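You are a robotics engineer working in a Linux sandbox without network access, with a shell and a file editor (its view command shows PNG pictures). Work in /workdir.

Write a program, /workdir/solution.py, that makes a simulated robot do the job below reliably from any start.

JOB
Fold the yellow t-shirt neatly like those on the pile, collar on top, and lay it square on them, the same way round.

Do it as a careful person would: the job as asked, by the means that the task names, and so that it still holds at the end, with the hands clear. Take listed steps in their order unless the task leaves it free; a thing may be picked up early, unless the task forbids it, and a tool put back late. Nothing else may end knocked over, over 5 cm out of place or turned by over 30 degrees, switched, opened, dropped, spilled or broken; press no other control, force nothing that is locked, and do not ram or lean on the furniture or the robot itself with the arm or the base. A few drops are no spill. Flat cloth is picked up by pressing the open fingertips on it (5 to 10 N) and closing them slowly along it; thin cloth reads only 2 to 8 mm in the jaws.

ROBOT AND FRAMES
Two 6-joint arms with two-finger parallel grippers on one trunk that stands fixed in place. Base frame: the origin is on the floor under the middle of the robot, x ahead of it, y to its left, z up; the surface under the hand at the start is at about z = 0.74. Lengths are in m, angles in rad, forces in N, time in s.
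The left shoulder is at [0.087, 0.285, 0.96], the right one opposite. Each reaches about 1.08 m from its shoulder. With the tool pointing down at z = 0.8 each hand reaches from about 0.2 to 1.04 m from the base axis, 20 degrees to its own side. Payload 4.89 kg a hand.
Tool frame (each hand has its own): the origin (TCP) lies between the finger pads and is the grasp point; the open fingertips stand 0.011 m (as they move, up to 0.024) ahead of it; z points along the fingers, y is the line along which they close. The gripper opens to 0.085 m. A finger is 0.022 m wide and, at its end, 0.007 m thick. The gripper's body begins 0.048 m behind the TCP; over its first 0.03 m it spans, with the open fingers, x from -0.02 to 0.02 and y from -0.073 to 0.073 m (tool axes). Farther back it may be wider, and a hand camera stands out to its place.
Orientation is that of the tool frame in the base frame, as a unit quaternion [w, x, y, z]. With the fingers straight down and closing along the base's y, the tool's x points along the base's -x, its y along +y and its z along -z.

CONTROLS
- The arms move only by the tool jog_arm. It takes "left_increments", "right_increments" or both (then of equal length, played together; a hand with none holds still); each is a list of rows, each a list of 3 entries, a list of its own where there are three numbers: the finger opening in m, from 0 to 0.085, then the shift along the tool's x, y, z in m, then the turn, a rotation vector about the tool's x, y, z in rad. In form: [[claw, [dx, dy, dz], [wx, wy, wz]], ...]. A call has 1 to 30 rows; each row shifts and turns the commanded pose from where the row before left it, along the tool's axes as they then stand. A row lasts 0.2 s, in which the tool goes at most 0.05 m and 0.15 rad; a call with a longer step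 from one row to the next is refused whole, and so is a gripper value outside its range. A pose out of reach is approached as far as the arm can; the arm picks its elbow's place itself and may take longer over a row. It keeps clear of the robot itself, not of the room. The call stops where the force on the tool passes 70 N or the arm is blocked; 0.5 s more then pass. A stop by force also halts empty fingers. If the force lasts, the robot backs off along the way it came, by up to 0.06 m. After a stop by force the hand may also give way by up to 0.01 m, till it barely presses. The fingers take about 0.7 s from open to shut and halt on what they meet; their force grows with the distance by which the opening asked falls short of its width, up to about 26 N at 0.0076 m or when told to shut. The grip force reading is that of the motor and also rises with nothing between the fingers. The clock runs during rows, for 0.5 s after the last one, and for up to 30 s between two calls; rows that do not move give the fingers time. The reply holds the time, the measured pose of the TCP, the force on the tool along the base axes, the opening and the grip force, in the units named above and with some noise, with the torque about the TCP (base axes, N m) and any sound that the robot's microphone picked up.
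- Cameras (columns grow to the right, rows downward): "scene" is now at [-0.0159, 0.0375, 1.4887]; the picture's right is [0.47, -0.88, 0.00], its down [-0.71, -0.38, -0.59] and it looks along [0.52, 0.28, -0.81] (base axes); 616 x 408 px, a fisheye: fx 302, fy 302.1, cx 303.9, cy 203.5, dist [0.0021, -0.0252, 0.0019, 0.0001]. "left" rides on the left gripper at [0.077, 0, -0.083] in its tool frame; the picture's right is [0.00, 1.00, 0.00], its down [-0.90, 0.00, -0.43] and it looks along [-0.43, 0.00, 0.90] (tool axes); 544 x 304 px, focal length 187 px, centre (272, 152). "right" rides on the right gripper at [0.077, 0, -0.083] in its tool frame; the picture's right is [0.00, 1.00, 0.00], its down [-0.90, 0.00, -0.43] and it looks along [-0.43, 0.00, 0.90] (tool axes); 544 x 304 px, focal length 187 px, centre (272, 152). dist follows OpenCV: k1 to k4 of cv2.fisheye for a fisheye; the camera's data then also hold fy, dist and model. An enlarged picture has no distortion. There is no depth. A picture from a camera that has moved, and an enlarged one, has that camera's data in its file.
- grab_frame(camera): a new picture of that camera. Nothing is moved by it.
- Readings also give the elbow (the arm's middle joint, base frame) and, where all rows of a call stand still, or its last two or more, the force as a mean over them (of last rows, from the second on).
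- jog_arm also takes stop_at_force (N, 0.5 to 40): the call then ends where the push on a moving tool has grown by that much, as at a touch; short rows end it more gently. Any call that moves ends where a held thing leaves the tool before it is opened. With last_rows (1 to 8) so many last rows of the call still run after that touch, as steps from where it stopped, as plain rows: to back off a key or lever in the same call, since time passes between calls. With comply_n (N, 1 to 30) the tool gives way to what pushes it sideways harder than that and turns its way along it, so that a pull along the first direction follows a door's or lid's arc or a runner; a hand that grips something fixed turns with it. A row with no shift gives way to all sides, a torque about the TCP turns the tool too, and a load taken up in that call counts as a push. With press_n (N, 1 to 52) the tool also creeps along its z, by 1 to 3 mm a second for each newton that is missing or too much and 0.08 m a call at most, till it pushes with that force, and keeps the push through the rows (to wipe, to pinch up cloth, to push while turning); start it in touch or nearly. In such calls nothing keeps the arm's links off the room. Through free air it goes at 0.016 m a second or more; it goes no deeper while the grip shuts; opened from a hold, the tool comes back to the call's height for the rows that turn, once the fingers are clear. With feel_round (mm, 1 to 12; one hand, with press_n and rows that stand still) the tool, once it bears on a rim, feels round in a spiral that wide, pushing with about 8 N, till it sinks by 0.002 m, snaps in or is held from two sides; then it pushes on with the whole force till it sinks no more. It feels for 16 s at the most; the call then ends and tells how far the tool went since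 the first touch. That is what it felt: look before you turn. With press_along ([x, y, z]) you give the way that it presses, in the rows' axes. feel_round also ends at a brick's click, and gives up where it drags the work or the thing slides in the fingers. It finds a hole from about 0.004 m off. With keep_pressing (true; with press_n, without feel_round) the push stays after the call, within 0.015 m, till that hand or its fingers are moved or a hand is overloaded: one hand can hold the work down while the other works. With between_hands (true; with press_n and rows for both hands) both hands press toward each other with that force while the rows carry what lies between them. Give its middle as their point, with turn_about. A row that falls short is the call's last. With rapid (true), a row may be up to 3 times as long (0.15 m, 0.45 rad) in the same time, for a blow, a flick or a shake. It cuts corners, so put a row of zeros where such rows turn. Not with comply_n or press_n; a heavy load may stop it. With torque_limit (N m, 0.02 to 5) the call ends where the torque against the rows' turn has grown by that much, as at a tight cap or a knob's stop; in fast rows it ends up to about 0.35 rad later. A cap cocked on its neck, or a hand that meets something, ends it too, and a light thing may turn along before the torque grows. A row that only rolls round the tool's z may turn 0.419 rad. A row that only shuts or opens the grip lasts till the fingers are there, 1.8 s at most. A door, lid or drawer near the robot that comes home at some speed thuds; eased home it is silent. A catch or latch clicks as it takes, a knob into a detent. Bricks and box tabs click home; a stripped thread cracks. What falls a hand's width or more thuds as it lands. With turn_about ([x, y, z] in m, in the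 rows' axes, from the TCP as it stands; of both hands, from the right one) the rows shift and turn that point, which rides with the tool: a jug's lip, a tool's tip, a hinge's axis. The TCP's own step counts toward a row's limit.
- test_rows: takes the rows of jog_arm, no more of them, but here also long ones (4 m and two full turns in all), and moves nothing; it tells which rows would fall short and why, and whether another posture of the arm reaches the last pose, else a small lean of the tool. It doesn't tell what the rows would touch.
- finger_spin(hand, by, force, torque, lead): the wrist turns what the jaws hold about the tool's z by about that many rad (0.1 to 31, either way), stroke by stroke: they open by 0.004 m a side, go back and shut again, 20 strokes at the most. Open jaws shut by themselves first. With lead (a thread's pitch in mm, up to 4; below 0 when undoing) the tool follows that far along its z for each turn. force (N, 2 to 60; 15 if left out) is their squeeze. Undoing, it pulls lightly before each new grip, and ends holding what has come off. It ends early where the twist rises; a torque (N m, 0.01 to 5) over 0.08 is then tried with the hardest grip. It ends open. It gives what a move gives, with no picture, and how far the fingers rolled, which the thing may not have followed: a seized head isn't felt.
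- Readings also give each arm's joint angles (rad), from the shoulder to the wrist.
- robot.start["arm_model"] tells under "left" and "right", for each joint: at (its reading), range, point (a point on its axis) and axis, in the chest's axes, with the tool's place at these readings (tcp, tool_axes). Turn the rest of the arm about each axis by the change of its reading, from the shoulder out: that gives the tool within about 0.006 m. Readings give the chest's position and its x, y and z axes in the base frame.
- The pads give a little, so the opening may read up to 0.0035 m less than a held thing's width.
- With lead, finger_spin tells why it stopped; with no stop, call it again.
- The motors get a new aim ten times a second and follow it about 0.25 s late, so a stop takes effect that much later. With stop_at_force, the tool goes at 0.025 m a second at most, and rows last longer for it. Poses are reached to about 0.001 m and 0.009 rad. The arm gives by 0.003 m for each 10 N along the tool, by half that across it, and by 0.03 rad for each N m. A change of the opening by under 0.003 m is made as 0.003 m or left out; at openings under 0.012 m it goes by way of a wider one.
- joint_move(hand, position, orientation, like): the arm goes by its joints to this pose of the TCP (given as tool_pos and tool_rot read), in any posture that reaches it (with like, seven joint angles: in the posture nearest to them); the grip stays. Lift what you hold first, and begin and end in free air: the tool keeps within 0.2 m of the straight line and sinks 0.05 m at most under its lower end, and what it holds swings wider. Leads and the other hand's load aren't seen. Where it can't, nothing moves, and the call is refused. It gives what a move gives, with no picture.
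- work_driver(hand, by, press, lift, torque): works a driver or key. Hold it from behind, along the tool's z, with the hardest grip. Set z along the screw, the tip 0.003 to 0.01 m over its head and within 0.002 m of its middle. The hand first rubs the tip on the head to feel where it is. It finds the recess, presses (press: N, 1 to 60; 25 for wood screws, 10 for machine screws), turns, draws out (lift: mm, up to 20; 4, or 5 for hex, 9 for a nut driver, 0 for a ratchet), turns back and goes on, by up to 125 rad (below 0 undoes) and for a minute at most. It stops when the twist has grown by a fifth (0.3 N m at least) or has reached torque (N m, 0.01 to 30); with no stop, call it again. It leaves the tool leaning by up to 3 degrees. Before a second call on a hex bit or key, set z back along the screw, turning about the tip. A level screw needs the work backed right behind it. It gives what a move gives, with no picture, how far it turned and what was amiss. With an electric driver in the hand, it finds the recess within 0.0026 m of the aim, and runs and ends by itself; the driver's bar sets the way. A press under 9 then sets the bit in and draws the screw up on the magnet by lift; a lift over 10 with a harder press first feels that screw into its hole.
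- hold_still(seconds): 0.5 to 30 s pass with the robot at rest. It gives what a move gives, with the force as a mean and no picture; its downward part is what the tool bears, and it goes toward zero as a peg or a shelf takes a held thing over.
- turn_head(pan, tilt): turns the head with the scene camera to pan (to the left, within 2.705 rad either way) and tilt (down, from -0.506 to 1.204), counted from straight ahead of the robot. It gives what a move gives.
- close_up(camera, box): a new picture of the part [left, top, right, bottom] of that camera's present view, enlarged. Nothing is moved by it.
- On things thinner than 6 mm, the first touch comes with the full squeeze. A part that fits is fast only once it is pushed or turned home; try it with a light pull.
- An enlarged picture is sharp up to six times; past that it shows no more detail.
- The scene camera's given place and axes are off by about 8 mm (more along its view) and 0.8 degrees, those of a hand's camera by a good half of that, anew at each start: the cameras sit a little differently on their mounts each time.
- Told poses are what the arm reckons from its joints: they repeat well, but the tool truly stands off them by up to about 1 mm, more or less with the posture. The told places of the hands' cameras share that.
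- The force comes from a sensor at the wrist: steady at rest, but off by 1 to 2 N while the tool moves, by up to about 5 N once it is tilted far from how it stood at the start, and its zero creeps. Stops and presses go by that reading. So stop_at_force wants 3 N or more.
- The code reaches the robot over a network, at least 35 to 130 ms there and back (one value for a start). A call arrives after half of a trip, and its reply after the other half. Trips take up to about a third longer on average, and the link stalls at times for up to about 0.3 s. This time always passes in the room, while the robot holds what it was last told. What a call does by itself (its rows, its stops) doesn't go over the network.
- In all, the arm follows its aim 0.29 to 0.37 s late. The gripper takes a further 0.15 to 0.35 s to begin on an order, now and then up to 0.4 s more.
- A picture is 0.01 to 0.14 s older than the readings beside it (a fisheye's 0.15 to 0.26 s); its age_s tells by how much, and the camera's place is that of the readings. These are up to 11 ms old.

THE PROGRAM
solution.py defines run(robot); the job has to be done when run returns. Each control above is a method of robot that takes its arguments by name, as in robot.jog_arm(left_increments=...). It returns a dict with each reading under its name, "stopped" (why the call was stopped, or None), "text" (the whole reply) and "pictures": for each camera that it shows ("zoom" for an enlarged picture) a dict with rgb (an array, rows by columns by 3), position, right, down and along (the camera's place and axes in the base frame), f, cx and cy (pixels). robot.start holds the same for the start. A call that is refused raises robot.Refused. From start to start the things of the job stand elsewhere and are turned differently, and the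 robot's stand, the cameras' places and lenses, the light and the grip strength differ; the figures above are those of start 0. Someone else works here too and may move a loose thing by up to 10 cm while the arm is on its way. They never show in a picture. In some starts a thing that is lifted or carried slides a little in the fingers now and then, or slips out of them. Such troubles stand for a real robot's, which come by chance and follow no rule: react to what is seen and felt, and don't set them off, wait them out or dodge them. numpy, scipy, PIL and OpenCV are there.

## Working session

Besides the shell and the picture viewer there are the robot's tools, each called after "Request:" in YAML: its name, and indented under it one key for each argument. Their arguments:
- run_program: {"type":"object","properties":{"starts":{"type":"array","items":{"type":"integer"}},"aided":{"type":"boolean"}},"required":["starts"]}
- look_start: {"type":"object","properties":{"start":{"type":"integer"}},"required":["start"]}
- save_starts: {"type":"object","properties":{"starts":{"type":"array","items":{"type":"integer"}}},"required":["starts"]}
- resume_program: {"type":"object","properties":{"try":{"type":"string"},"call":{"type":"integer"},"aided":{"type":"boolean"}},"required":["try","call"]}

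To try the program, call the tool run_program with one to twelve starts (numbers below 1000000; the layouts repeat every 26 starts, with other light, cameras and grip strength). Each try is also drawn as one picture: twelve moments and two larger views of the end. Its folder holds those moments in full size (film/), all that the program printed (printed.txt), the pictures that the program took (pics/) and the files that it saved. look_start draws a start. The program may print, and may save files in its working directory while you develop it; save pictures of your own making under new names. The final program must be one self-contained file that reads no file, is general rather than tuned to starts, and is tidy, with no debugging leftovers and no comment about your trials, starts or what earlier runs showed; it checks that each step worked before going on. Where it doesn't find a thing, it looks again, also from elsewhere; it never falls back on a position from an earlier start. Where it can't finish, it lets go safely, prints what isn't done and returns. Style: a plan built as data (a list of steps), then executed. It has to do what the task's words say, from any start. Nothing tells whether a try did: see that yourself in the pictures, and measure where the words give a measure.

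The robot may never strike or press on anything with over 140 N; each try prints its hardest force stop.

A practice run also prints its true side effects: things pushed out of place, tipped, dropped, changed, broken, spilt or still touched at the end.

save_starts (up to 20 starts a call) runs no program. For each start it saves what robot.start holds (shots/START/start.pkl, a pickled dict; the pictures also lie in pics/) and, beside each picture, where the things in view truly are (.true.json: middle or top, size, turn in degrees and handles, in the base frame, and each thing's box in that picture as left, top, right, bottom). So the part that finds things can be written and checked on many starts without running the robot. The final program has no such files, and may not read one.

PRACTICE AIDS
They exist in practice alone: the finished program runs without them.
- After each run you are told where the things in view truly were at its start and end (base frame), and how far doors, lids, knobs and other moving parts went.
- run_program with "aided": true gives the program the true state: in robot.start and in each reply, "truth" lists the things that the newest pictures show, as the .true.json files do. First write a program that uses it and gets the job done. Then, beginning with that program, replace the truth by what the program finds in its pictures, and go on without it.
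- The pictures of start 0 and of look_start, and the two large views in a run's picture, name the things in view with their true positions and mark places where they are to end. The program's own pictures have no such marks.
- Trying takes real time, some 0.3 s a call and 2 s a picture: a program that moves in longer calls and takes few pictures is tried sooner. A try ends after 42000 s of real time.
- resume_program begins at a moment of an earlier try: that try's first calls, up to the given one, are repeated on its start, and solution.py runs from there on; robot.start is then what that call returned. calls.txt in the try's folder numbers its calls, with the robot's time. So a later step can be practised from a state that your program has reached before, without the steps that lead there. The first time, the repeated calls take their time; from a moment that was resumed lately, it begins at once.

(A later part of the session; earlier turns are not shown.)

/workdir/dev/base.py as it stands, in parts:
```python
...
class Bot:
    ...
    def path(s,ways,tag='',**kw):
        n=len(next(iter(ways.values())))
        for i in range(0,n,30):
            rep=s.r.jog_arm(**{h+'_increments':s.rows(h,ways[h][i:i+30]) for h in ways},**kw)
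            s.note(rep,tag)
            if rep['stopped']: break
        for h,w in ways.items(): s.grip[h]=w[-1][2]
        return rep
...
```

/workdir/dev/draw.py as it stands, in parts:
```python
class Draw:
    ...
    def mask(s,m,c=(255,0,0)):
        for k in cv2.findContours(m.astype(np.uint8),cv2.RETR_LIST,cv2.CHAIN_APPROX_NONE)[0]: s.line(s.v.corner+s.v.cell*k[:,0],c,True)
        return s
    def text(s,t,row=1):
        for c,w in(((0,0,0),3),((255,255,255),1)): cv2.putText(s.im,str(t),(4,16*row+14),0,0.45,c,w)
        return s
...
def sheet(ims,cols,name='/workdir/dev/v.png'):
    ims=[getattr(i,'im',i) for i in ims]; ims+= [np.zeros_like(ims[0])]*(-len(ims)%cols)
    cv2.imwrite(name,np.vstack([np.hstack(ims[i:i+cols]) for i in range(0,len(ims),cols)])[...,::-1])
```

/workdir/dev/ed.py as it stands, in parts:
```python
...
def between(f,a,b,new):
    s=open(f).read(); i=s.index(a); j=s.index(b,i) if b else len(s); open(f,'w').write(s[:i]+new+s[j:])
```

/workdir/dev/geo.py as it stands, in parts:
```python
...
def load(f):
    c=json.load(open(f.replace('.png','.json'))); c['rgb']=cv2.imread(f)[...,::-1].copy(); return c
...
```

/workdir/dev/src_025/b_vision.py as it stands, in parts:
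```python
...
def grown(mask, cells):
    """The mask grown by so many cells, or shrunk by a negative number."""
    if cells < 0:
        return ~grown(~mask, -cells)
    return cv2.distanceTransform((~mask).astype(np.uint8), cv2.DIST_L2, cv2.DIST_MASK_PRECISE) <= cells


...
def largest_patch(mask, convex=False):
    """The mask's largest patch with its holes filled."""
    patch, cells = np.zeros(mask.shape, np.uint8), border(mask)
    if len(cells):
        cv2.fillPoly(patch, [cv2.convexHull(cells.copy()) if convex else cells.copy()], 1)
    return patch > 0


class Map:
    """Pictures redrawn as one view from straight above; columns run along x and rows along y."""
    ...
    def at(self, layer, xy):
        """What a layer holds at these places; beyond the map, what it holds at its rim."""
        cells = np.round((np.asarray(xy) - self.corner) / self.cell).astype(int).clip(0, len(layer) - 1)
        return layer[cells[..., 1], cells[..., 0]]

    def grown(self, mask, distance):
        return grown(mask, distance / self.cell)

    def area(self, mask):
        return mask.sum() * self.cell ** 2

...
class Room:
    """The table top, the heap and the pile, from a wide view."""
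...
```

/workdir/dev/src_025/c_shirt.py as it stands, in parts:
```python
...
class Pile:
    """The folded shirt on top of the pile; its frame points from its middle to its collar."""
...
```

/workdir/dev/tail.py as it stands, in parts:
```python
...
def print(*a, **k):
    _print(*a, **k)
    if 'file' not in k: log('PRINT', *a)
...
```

View /workdir/dev/v1.png

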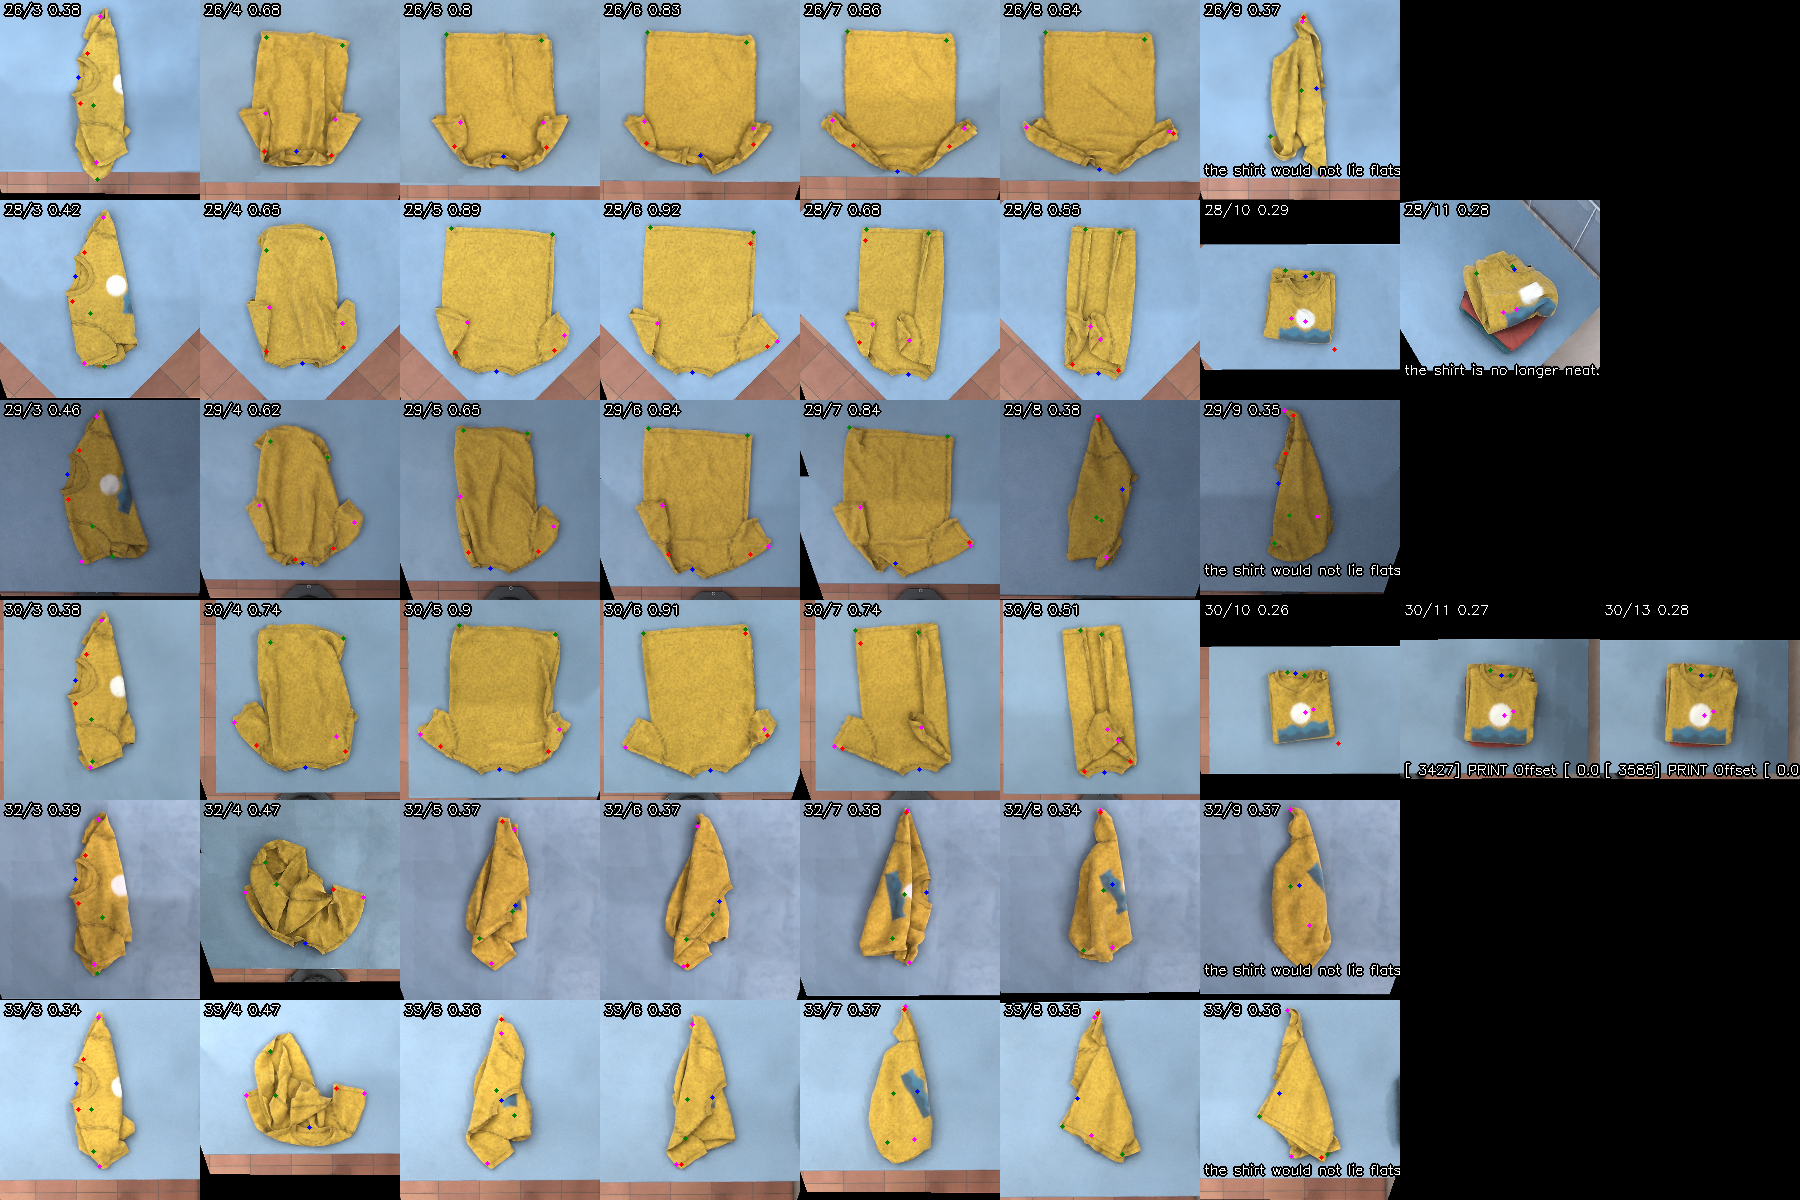

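View /workdir/dev/v.png

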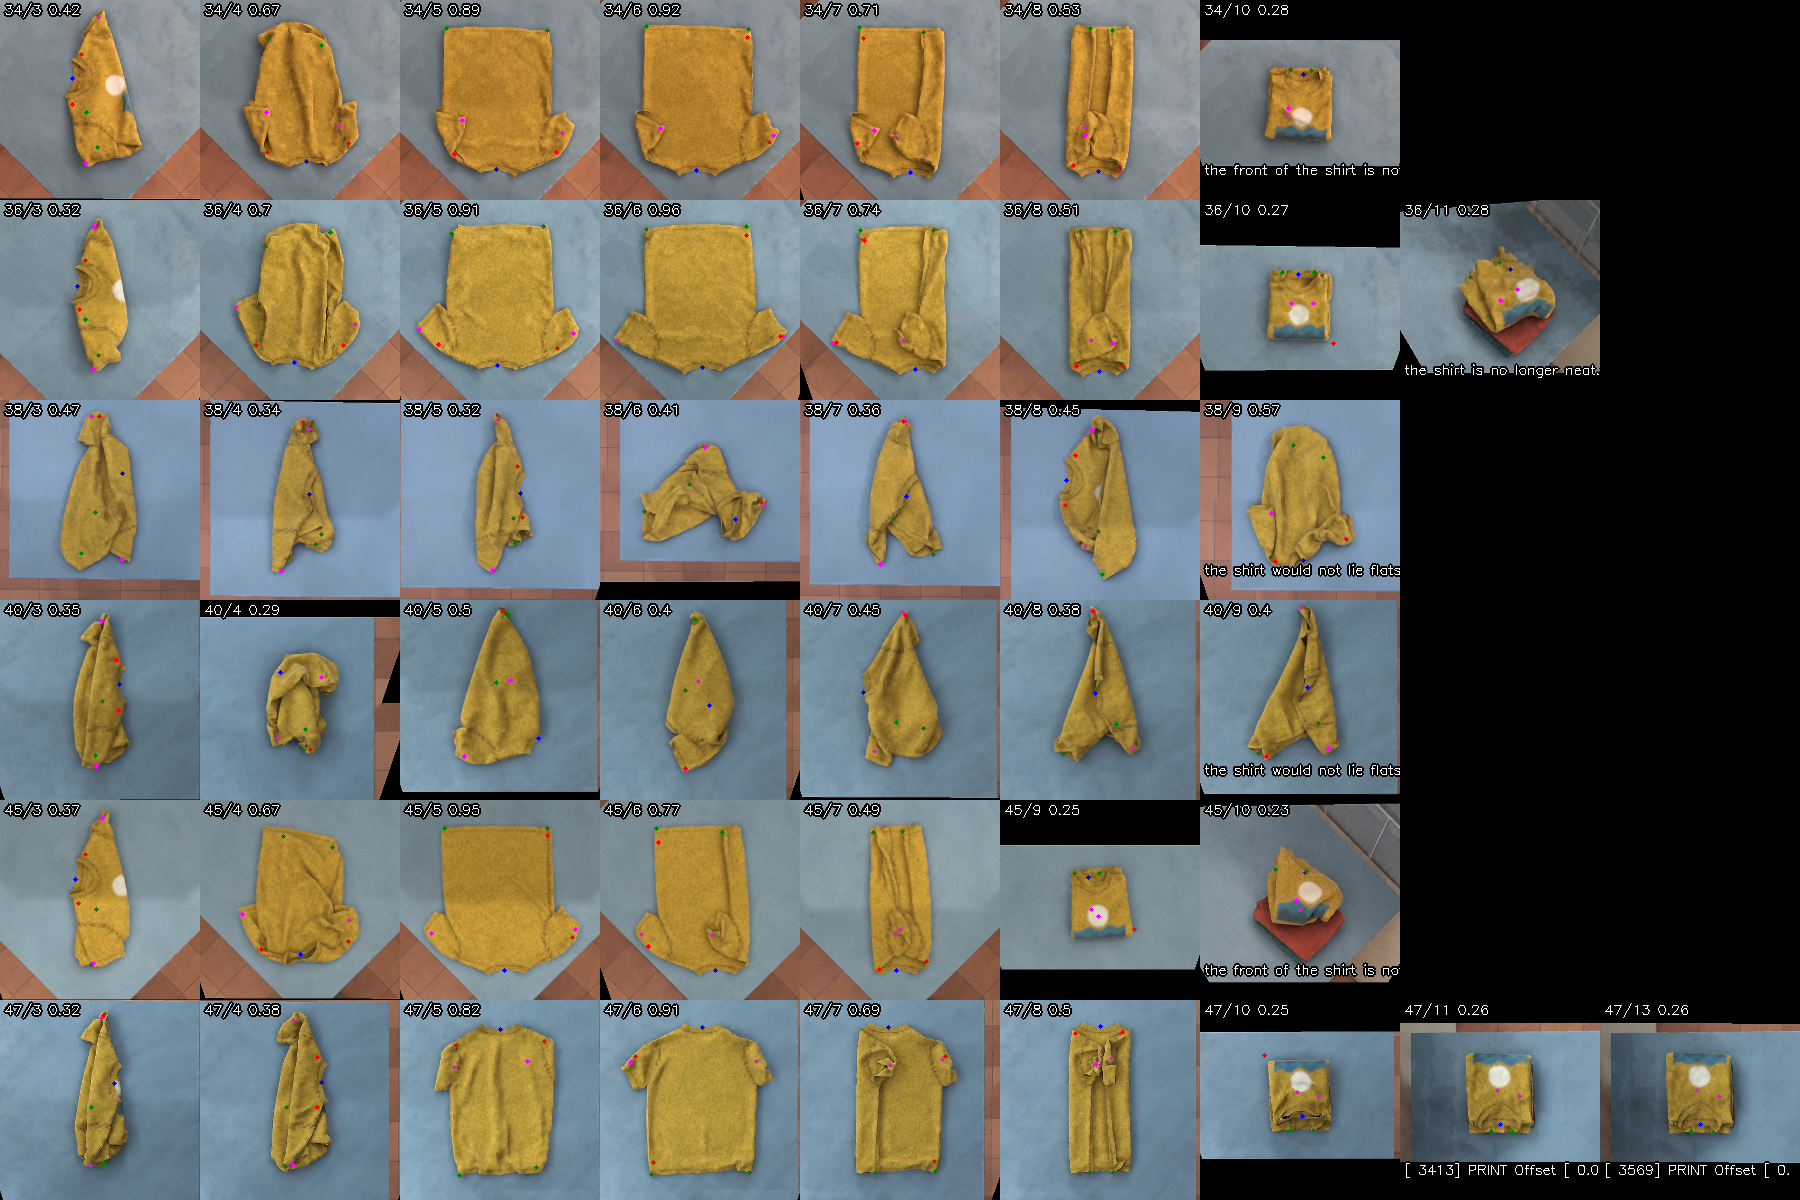

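```bash
cd /workdir; cp -r src dev/src_031; cat dev/c6.py; cat dev/t15.py; ls shots | head -80 | tr '\n' ' '; ls runs/025_start34 runs/025_start34/pics | head -80 | tr '\n' ' '; cat dev/geo.py | head -30
```

```text
__name__='x'; exec(open('/workdir/dev/mine.py').read())
R=[]
for run in sorted(glob.glob('runs/02[0-5]_*')):
    seen=set()
    for f in sorted(glob.glob(run+'/look*.pkl')):
        D=pickle.load(open(f,'rb'))
        for p in D['pictures']:
            cam=(run, p['position'][1]>0) 
            if cam in seen: continue
            v=Map([p],D['middle'],0.3,0.004,0.003); y=v.grown(v.yellow,-0.006); near=v.grown(v.yellow,0.06)&~v.grown(v.yellow,0.02)&v.seen
            if y.sum()<500: continue
            seen.add(cam); t=np.median(v.rgb[near],0); c=np.median(v.rgb[y],0); R.append((run[5:],t,c))
for r,t,c in sorted(R,key=lambda r:r[1][2]/r[1][0])[:12]+sorted(R,key=lambda r:r[1][2]/r[1][0])[-5:]: print(r,t.round(),c.round(),'table b/r %.2f g/r %.2f  cloth g/r %.2f b/g %.2f'%(t[2]/t[0],t[1]/t[0],c[1]/c[0],c[2]/c[1]))
T=np.array([r[1] for r in R]); C=np.array([r[2] for r in R]); print(len(R))
for n,x in (('t b/r',T[:,2]/T[:,0]),('c g/r',C[:,1]/C[:,0]),('c b/g',C[:,2]/C[:,1]),('t b/g',T[:,2]/T[:,1]),('t r',T[:,0]),('c r',C[:,0])): print(n,np.percentile(x,[0,2,10,50,90,98,100]).round(2))
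for f in sorted(glob.glob('runs/02[45]*/look*check_pack.pkl')):
    D=pickle.load(open(f,'rb')); v=Map(D['pictures'],D['middle'],0.2,0.016); h=largest_patch(v.yellow,convex=True); q=v.rgb[h]; d=np.median(q[np.argsort(-q.min(1))[:400]],0); t=np.median(v.rgb[~v.grown(h,0.02)&v.seen],0)
    print(f[5:17],'disc',d.round(),'b/r %.2f b/g %.2f'%(d[2]/d[0],d[2]/d[1]),'table',t.round(),'ratio %.2f'%(d[2]/d[0]/(t[2]/t[0])))
src=open('dev/t13.py').read().split('def one')[0]; exec(src)
def setup(n):
    j=Job(R()); j.room=room_of(n); c,u=LAY[n][:2]; fr=Frame(c,u)
    j.pile=types.SimpleNamespace(frame=fr,length=0.216,width=0.178,top=0.038)
    direction=[-1 if fr.u[0]>0 else 1,0]; w=j.work=Frame(j.room.work_place(direction),direction)
    away=fr.v*np.sign(fr.v@(fr.origin-w.origin)); j.arms.wall=Frame(fr.origin+0.259*away,away)
    return j,Frame(w.place(-LENGTH/2),w.u)
def detail(j,o):
    rest={h:j.arms.rest_pose(h) for h in SIDE}
    for ps in zip(*o.values()):
        P={**rest,**dict(zip(o,ps))}; po={h:Posture(h,p) for h,p in P.items()}
        print(round(1000*j.arms.fault(P)),'gap',round(gap_between(*[q.spheres() for q in po.values()]),3),*[(h,P[h],round(po[h].strain,3),round(po[h].roll,2),round(j.arms.intrusion(po[h].spheres()),3)) for h in o])
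if __name__=='__main__':
  j,tg=setup(19); fr=j.pile.frame
  pk=types.SimpleNamespace(frame=Frame(tg.place(0.105),-tg.u),length=0.218,width=0.183); hand='right'; side=np.sign(j.arms.wall.u@fr.v)
  a,b=corner_grips(hand,pk,j.pile,side); P,H=best_tow_path(hand,a,b,j.room,j.pile); tr=tow_onto_pile(j.arms,hand,P,H,j.pile)
  detail(j,j.arms.assign(tr,[hand])[0])
  j,tg=setup(12); s=1
  for sp in (0,0.3): detail(j,j.arms.assign([fold_over(tg.place(u,s*e),-s*tg.v,e-0.098,sp*np.sign(0.2-u)*tg.u) for u,e in((0.03,0.157),(0.335,0.21))])[0])
0 1 10 11 12 13 14 15 16 17 18 19 2 20 21 22 23 24 25 3 4 5 6 7 8 9 runs/025_start34: calls.txt film film.png log.txt look02_spread_out.pkl look03_spread_out.pkl look04_spread_out.pkl look05_spread_out.pkl look06_spread_out.pkl look07_check_side.pkl look08_check_side.pkl look10_check_pack.pkl pics pile01.pkl pile09.pkl printed.txt solution.py v01_pile.png v02_spread_out.png v03_spread_out.png v04_spread_out.png v05_spread_out.png v06_spread_out.png v07_check_side.png v08_check_side.png v09_pile.png v10_check_pack.png  runs/025_start34/pics: 000_left.json 000_left.png 000_right.json 000_right.png 000_scene.json 000_scene.png 001_left.json 001_left.png 002_right.json 002_right.png 007_scene.json 007_scene.png 009_zoom.json 009_zoom.png 011_zoom.json 011_zoom.png 014_zoom.json 014_zoom.png 016_zoom.json 016_zoom.png 024_zoom.json 024_zoom.png 027_zoom.json 027_zoom.png 031_zoom.json 031_zoom.png 041_zoom.json 041_zoom.png 044_zoom.json 044_zoom.png 046_zoom.json 046_zoom.png 056_zoom.json 056_zoom.png 059_zoom.json 059_zoom.png 061_zoom.json 061_zoom.png 071_zoom.json 071_zoom.png 073_zoom.json 073_zoom.png 075_zoom.json 075_zoom.png 081_zoom.json 081_zoom.png 083_zoom.json 083_zoom.png 085_zoom.json 085_zoom.png import numpy as np,cv2
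def project(cam,P):
    P=np.asarray(P,float)
    d=P-np.asarray(cam['position'])
    x=d@np.asarray(cam['right']);y=d@np.asarray(cam['down']);z=d@np.asarray(cam['along'])
    if cam.get('model')=='fisheye':
        r=np.hypot(x,y)+1e-12;th=np.arctan2(r,z);k=cam['dist']
        td=th*(1+k[0]*th**2+k[1]*th**4+k[2]*th**6+k[3]*th**8)
        u=cam['cx']+cam['f']*td*x/r;v=cam['cy']+cam['fy']*td*y/r
        bad=th>1.3
    else:
        zz=np.maximum(z,1e-6)
        u=cam['cx']+cam['f']*x/zz;v=cam['cy']+cam['f']*y/zz;bad=z<=0.01
    u=np.where(bad,-1e4,u);v=np.where(bad,-1e4,v)
    return np.stack([u,v],-1)
def ortho(cam,x0,x1,y0,y1,res,z=0.74):
    xs=np.arange(x1,x0,-res);ys=np.arange(y1,y0,-res)
    X,Y=np.meshgrid(xs,ys,indexing='ij')
    uv=project(cam,np.stack([X,Y,np.full_like(X,z)],-1)).astype(np.float32)
    return cv2.remap(cam['rgb'],uv[...,0],uv[...,1],cv2.INTER_CUBIC)
import json
def load(f):
    c=json.load(open(f.replace('.png','.json'))); c['rgb']=cv2.imread(f)[...,::-1].copy(); return c
def grid(im,x1,y1,res,step=0.05):
    im=im.copy();H,W=im.shape[:2]
    for k in range(-40,60):
        v=k*step; r=int(round((x1-v)/res)); c=int(round((y1-v)/res))
        if 0<=r<H: im[r,::4]=0; cv2.putText(im,f'{v:.2f}',(0,r-2),0,0.35,(0,0,0),1)
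        if 0<=c<W: im[::4,c]=0; cv2.putText(im,f'{v:.2f}',(c+2,H-3),0,0.35,(0,0,0),1)
    return im
```

```bash
cd /workdir; cat > dev/c7.py <<'E'
__name__='x'; exec(open('/workdir/dev/mine.py').read())
def tint(v,q=90):
    r,g,b=np.moveaxis(cv2.GaussianBlur(v.rgb,(0,0),0.7),2,0); ratio=(b+1)/(np.maximum(r,0)+1)
    return ratio,np.percentile(ratio[v.seen],q)
R=[]
for f in sorted(glob.glob('runs/02[0-5]_*/pics/007_scene.png')+glob.glob('runs/01[5-9]_*/pics/00[3-9]_scene.png')):
    p=load(f); room=Room([p]); v=room.map; ratio,t=tint(v); tb=v.grown(room.table,-0.03)&v.blue; out=~v.grown(room.table,0.06)&v.seen
    R.append([t,*np.percentile(ratio[tb],[2,50,98]),*np.percentile(ratio[out],[50,90,98]),tb.sum()/v.seen.sum()])
R=np.array(R); print(len(R)); print(R[np.argsort(R[:,2])][[0,1,2,3,4,10,20,-10,-3,-2,-1]]); print('rel to tint',np.percentile(R[:,1:7]/R[:,:1],[0,10,50,90,100],axis=0), R[:,7].min())
R=[]
for f in sorted(glob.glob('runs/02[45]_*/look*.pkl')):
    D=pickle.load(open(f,'rb')); v=Map(D['pictures'],D['middle'],0.48,D['args'][1],0.003); ratio,t=tint(v)
    m=largest_patch(v.yellow); near=v.grown(m,0.06)&~v.grown(m,0.01)&v.seen&v.blue
    R.append([t,*np.percentile(ratio[near],[2,50,98])])
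R=np.array(R); print(len(R)); print(np.percentile(R,[0,2,10,50,90,100],axis=0)); print(np.percentile(R[:,1:]/R[:,:1],[0,2,10,50,90,100],axis=0))
E
python3 dev/c7.py
```

```text
86
[[1.161 1.139 1.163 1.213 0.718 1.018 1.074 0.147]
 [1.161 1.139 1.163 1.213 0.718 1.018 1.074 0.147]
 [1.161 1.139 1.163 1.212 0.718 1.018 1.074 0.147]
 [1.168 1.118 1.166 1.216 0.749 1.05  1.39  0.14 ]
 [1.167 1.118 1.166 1.215 0.751 1.044 1.392 0.139]
 [1.255 1.21  1.25  1.343 0.744 1.091 1.539 0.137]
 [1.29  1.249 1.292 1.382 0.772 1.009 1.195 0.147]
 [1.425 1.357 1.424 1.505 0.87  1.201 1.656 0.147]
 [1.489 1.193 1.467 1.763 0.832 1.114 1.626 0.239]
 [1.49  1.192 1.468 1.77  0.832 1.113 1.632 0.239]
 [1.484 1.192 1.474 1.59  0.878 1.101 1.248 0.236]]
rel to tint [[0.76  0.974 1.041 0.553 0.735 0.794]
 [0.79  0.985 1.05  0.564 0.748 0.905]
 [0.844 0.996 1.067 0.599 0.765 1.113]
 [0.975 1.001 1.19  0.624 0.887 1.207]
 [0.981 1.003 1.226 0.643 0.916 1.239]] 0.13654146321940286
205
[[1.119 1.063 1.099 1.132]
 [1.122 1.065 1.103 1.139]
 [1.215 1.175 1.196 1.249]
 [1.385 1.321 1.363 1.428]
 [1.462 1.408 1.444 1.627]
 [1.548 1.426 1.535 1.972]]
[[0.874 0.956 0.988]
 [0.912 0.963 0.99 ]
 [0.93  0.972 0.998]
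 [0.958 0.984 1.007]
 [0.968 0.989 1.271]
 [0.973 0.992 1.34 ]]
```

```bash
cd /workdir; cat > dev/c8.py <<'E'
__name__='x'; exec(open('/workdir/dev/mine.py').read())
out={}
for f in sorted(glob.glob('runs/02[0-5]_*/pics/007_scene.png')+glob.glob('runs/01[5-9]_*/pics/00[3-9]_scene.png')):
    room=Room([load(f)]); out[f]=(room.table,room.shirt,room.pile)
for f in sorted(glob.glob('runs/02[345]_*/look*.pkl')):
    D=pickle.load(open(f,'rb')); v=Map(D['pictures'],D['middle'],0.48,D['args'][1]); m=largest_patch(v.yellow)
    out[f]=v.area(v.grown(v.pale&largest_patch(m,convex=True),-0.007))*1e4
for f in sorted(glob.glob('runs/02[345]_*/pile*.pkl')):
    D=pickle.load(open(f,'rb'))
    try: p=Pile(D['pictures'],D['near'],0.04); out[f]=np.r_[p.frame.origin,p.frame.u,p.length,p.width]
    except Trouble: out[f]=np.zeros(6)
pickle.dump(out,open(sys.argv[1],'wb'))
E
python3 dev/c8.py /tmp/old.pkl
python3 - <<'E'
import sys; sys.path.insert(0,'/workdir/dev'); from ed import *
between(B,"        self.blue = (blue > 1.06","\n    def at(","""        blueness = (blue + 1) / (abs(red) + 1)
        blueness /= np.percentile(blueness[self.seen], 92).clip(1.0, 1.6) if self.seen.any() else 1  # the table's is 1
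        self.blue = (blueness > 0.84) & (blue > 50)
        self.pale = ~self.yellow & (blueness > 0.55) & (blueness < 0.84) & (red > 90)
""")
E
python3 dev/c8.py /tmp/new.pkl
cat > dev/c9.py <<'E'
import pickle,numpy as np
np.set_printoptions(precision=3,suppress=True)
a,b=(pickle.load(open(f'/tmp/{n}.pkl','rb')) for n in('old','new'))
for k in a:
    x,y=a[k],b[k]
    if 'scene' in k:
        iou=(x[0]&y[0]).sum()/(x[0]|y[0]).sum()
        if iou<0.97 or any((p is None)!=(q is None) or (p is not None and abs(p-q).max()>0.005) for p,q in zip(x[1:],y[1:])): print(k,round(iou,3),x[0].sum(),y[0].sum(),x[1:],y[1:])
    elif 'look' in k:
        if (x>0)!=(y>0) or abs(x-y)>5: print(k,round(x,1),round(y,1))
    elif abs(x-y).max()>0.002: print(k,x,y)
E
python3 dev/c9.py
```

```text
runs/017_start1/pics/005_scene.png 0.686 56425 38687 (array([0.531, 0.02 ]), array([ 0.448, -0.675])) (array([0.531, 0.02 ]), array([ 0.448, -0.675]))
runs/017_start10/pics/005_scene.png 0.566 63078 35694 (array([ 0.675, -0.097]), array([ 1.084, -0.573])) (array([ 0.675, -0.097]), array([ 1.084, -0.573]))
runs/017_start12/pics/004_scene.png 0.93 42180 39227 (array([ 0.692, -0.211]), array([ 0.668, -0.868])) (array([ 0.692, -0.211]), array([ 0.668, -0.868]))
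runs/017_start14/pics/004_scene.png 0.798 46528 37141 (array([0.746, 0.084]), array([0.821, 0.701])) (array([0.746, 0.084]), array([0.821, 0.701]))
runs/017_start19/pics/004_scene.png 0.867 69256 60031 (array([0.678, 0.006]), array([ 1.147, -0.438])) (array([0.678, 0.006]), array([ 1.147, -0.438]))
runs/017_start2/pics/004_scene.png 0.899 59390 53407 (array([ 0.688, -0.182]), array([ 1.122, -0.63 ])) (array([ 0.688, -0.182]), array([ 1.122, -0.63 ]))
runs/017_start21/pics/004_scene.png 0.701 52147 36530 (array([0.642, 0.1  ]), array([0.695, 0.71 ])) (array([0.642, 0.1  ]), array([0.695, 0.71 ]))
runs/017_start3/pics/004_scene.png 0.587 58811 34516 (array([0.58 , 0.088]), array([ 0.523, -0.623])) (array([0.58 , 0.088]), array([ 0.523, -0.623]))
runs/017_start8/pics/004_scene.png 0.908 62696 56913 (array([ 0.66 , -0.018]), array([ 1.124, -0.527])) (array([ 0.66 , -0.018]), array([ 1.124, -0.527]))
runs/018_start15/pics/007_scene.png 0.604 63735 38466 (array([0.458, 0.121]), array([ 0.444, -0.58 ])) (array([0.458, 0.121]), array([ 0.444, -0.58 ]))
runs/018_start18/pics/007_scene.png 0.613 57013 34951 (array([0.554, 0.035]), array([ 0.481, -0.649])) (array([0.554, 0.035]), array([ 0.481, -0.649]))
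runs/018_start20/pics/007_scene.png 0.721 53308 38460 (array([ 0.749, -0.074]), array([ 0.645, -0.714])) (array([ 0.749, -0.074]), array([ 0.645, -0.714]))
runs/018_start22/pics/006_scene.png 0.641 56105 35936 (array([0.609, 0.032]), array([ 0.532, -0.667])) (array([0.609, 0.032]), array([ 0.532, -0.667]))
runs/018_start4/pics/007_scene.png 0.855 47830 40905 (array([ 0.573, -0.132]), array([ 0.48 , -0.737])) (array([ 0.573, -0.132]), array([ 0.48 , -0.737]))
runs/018_start5/pics/007_scene.png 0.698 51712 36118 (array([ 0.653, -0.007]), array([ 0.576, -0.686])) (array([ 0.653, -0.007]), array([ 0.576, -0.686]))
runs/019_start25/pics/007_scene.png 0.676 55071 37252 (array([0.727, 0.04 ]), array([0.759, 0.671])) (array([0.727, 0.04 ]), array([0.759, 0.671]))
runs/020_start10/pics/007_scene.png 0.563 63366 35677 (array([ 0.676, -0.097]), array([ 1.083, -0.573])) (array([ 0.676, -0.097]), array([ 1.083, -0.573]))
runs/020_start12/pics/007_scene.png 0.868 42148 36598 (array([ 0.692, -0.211]), array([ 0.669, -0.868])) (array([ 0.692, -0.211]), array([ 0.669, -0.868]))
runs/020_start14/pics/007_scene.png 0.802 46385 37213 (array([0.746, 0.084]), array([0.821, 0.702])) (array([0.746, 0.084]), array([0.821, 0.702]))
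runs/020_start15/pics/007_scene.png 0.603 63716 38417 (array([0.458, 0.121]), array([ 0.444, -0.58 ])) (array([0.458, 0.121]), array([ 0.444, -0.58 ]))
runs/020_start19/pics/007_scene.png 0.891 69284 61742 (array([0.678, 0.006]), array([ 1.148, -0.438])) (array([0.678, 0.006]), array([ 1.148, -0.438]))
runs/020_start2/pics/007_scene.png 0.904 59288 53594 (array([ 0.688, -0.182]), array([ 1.122, -0.629])) (array([ 0.688, -0.182]), array([ 1.122, -0.629]))
runs/020_start3/pics/007_scene.png 0.587 58813 34517 (array([0.58 , 0.088]), array([ 0.523, -0.623])) (array([0.58 , 0.088]), array([ 0.523, -0.623]))
runs/021_start28/pics/007_scene.png 0.942 58663 55283 (array([ 0.688, -0.198]), array([ 1.126, -0.646])) (array([ 0.688, -0.198]), array([ 1.126, -0.646]))
runs/021_start31/pics/007_scene.png 0.727 51392 37349 (array([ 0.656, -0.011]), array([ 0.588, -0.707])) (array([ 0.656, -0.011]), array([ 0.588, -0.707]))
runs/021_start40/pics/007_scene.png 0.821 43793 35975 (array([0.729, 0.107]), array([0.806, 0.723])) (array([0.729, 0.107]), array([0.806, 0.723]))
runs/021_start45/pics/007_scene.png 0.633 37647 59483 (array([0.673, 0.001]), array([ 1.146, -0.442])) (array([0.673, 0.001]), array([ 1.146, -0.442]))
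runs/021_start47/pics/007_scene.png 0.83 42820 35537 (array([0.636, 0.096]), array([0.698, 0.7  ])) (array([0.636, 0.096]), array([0.698, 0.7  ]))
runs/022_start28/pics/007_scene.png 0.943 58644 55294 (array([ 0.688, -0.198]), array([ 1.126, -0.646])) (array([ 0.688, -0.198]), array([ 1.126, -0.646]))
runs/022_start31/pics/007_scene.png 0.728 51492 37473 (array([ 0.655, -0.012]), array([ 0.589, -0.707])) (array([ 0.655, -0.012]), array([ 0.589, -0.707]))
runs/022_start45/pics/007_scene.png 0.632 37660 59593 (array([0.673, 0.   ]), array([ 1.146, -0.442])) (array([0.673, 0.   ]), array([ 1.146, -0.442]))
runs/022_start47/pics/007_scene.png 0.83 42819 35535 (array([0.636, 0.096]), array([0.698, 0.7  ])) (array([0.636, 0.096]), array([0.698, 0.7  ]))
runs/023_start28/pics/007_scene.png 0.944 58607 55333 (array([ 0.688, -0.197]), array([ 1.126, -0.646])) (array([ 0.688, -0.197]), array([ 1.126, -0.646]))
runs/023_start31/pics/007_scene.png 0.728 51492 37473 (array([ 0.655, -0.012]), array([ 0.589, -0.707])) (array([ 0.655, -0.012]), array([ 0.589, -0.707]))
runs/023_start47/pics/007_scene.png 0.815 43574 35504 (array([0.637, 0.095]), array([0.698, 0.7  ])) (array([0.637, 0.095]), array([0.698, 0.7  ]))
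runs/024_start28/pics/007_scene.png 0.943 58675 55323 (array([ 0.688, -0.197]), array([ 1.126, -0.646])) (array([ 0.688, -0.197]), array([ 1.126, -0.646]))
runs/024_start29/pics/007_scene.png 0.623 57867 36031 (array([0.588, 0.08 ]), array([ 0.53 , -0.645])) (array([0.588, 0.08 ]), array([ 0.53 , -0.645]))
runs/024_start31/pics/007_scene.png 0.728 51492 37473 (array([ 0.655, -0.012]), array([ 0.589, -0.707])) (array([ 0.655, -0.012]), array([ 0.589, -0.707]))
runs/024_start40/pics/007_scene.png 0.813 44225 35973 (array([0.729, 0.107]), array([0.806, 0.723])) (array([0.729, 0.107]), array([0.806, 0.723]))
runs/024_start45/pics/007_scene.png 0.632 37660 59593 (array([0.673, 0.   ]), array([ 1.146, -0.442])) (array([0.673, 0.   ]), array([ 1.146, -0.442]))
runs/024_start47/pics/007_scene.png 0.815 43574 35504 (array([0.637, 0.095]), array([0.698, 0.7  ])) (array([0.637, 0.095]), array([0.698, 0.7  ]))
runs/025_start28/pics/007_scene.png 0.944 58644 55367 (array([ 0.688, -0.197]), array([ 1.126, -0.646])) (array([ 0.688, -0.197]), array([ 1.126, -0.646]))
runs/025_start29/pics/007_scene.png 0.621 57882 35955 (array([0.588, 0.08 ]), array([ 0.53 , -0.645])) (array([0.588, 0.08 ]), array([ 0.53 , -0.645]))
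runs/025_start30/pics/007_scene.png 0.881 48533 42755 (array([ 0.584, -0.149]), array([ 0.48 , -0.779])) (array([ 0.584, -0.149]), array([ 0.48 , -0.779]))
runs/025_start40/pics/007_scene.png 0.816 44077 35957 (array([0.729, 0.108]), array([0.806, 0.723])) (array([0.729, 0.108]), array([0.806, 0.723]))
runs/025_start47/pics/007_scene.png 0.824 43103 35513 (array([0.636, 0.096]), array([0.698, 0.7  ])) (array([0.636, 0.096]), array([0.698, 0.7  ]))
runs/024_start45/look09_spread_out.pkl 11.5 16.6
runs/025_start34/look03_spread_out.pkl 0.0 14.8
runs/025_start34/look10_check_pack.pkl 0.0 13.0
runs/025_start36/look11_check_stack.pkl 16.3 21.4
runs/025_start45/look10_check_stack.pkl 0.0 17.4
```

```bash
cd /workdir; cat > dev/c10.py <<'E'
__name__='x'; exec(open('/workdir/dev/mine.py').read())
ims=[]
for f in sorted(glob.glob('runs/025_*/pics/007_scene.png'))+['runs/020_start10/pics/007_scene.png','runs/020_start3/pics/007_scene.png','runs/020_start12/pics/007_scene.png']:
    room=Room([load(f)]); ims.append(Draw(room.map,360).mask(room.table).text(f[5:17],0))
sheet(ims,5)
E
python3 dev/c10.py
```

```text
(no output)
```

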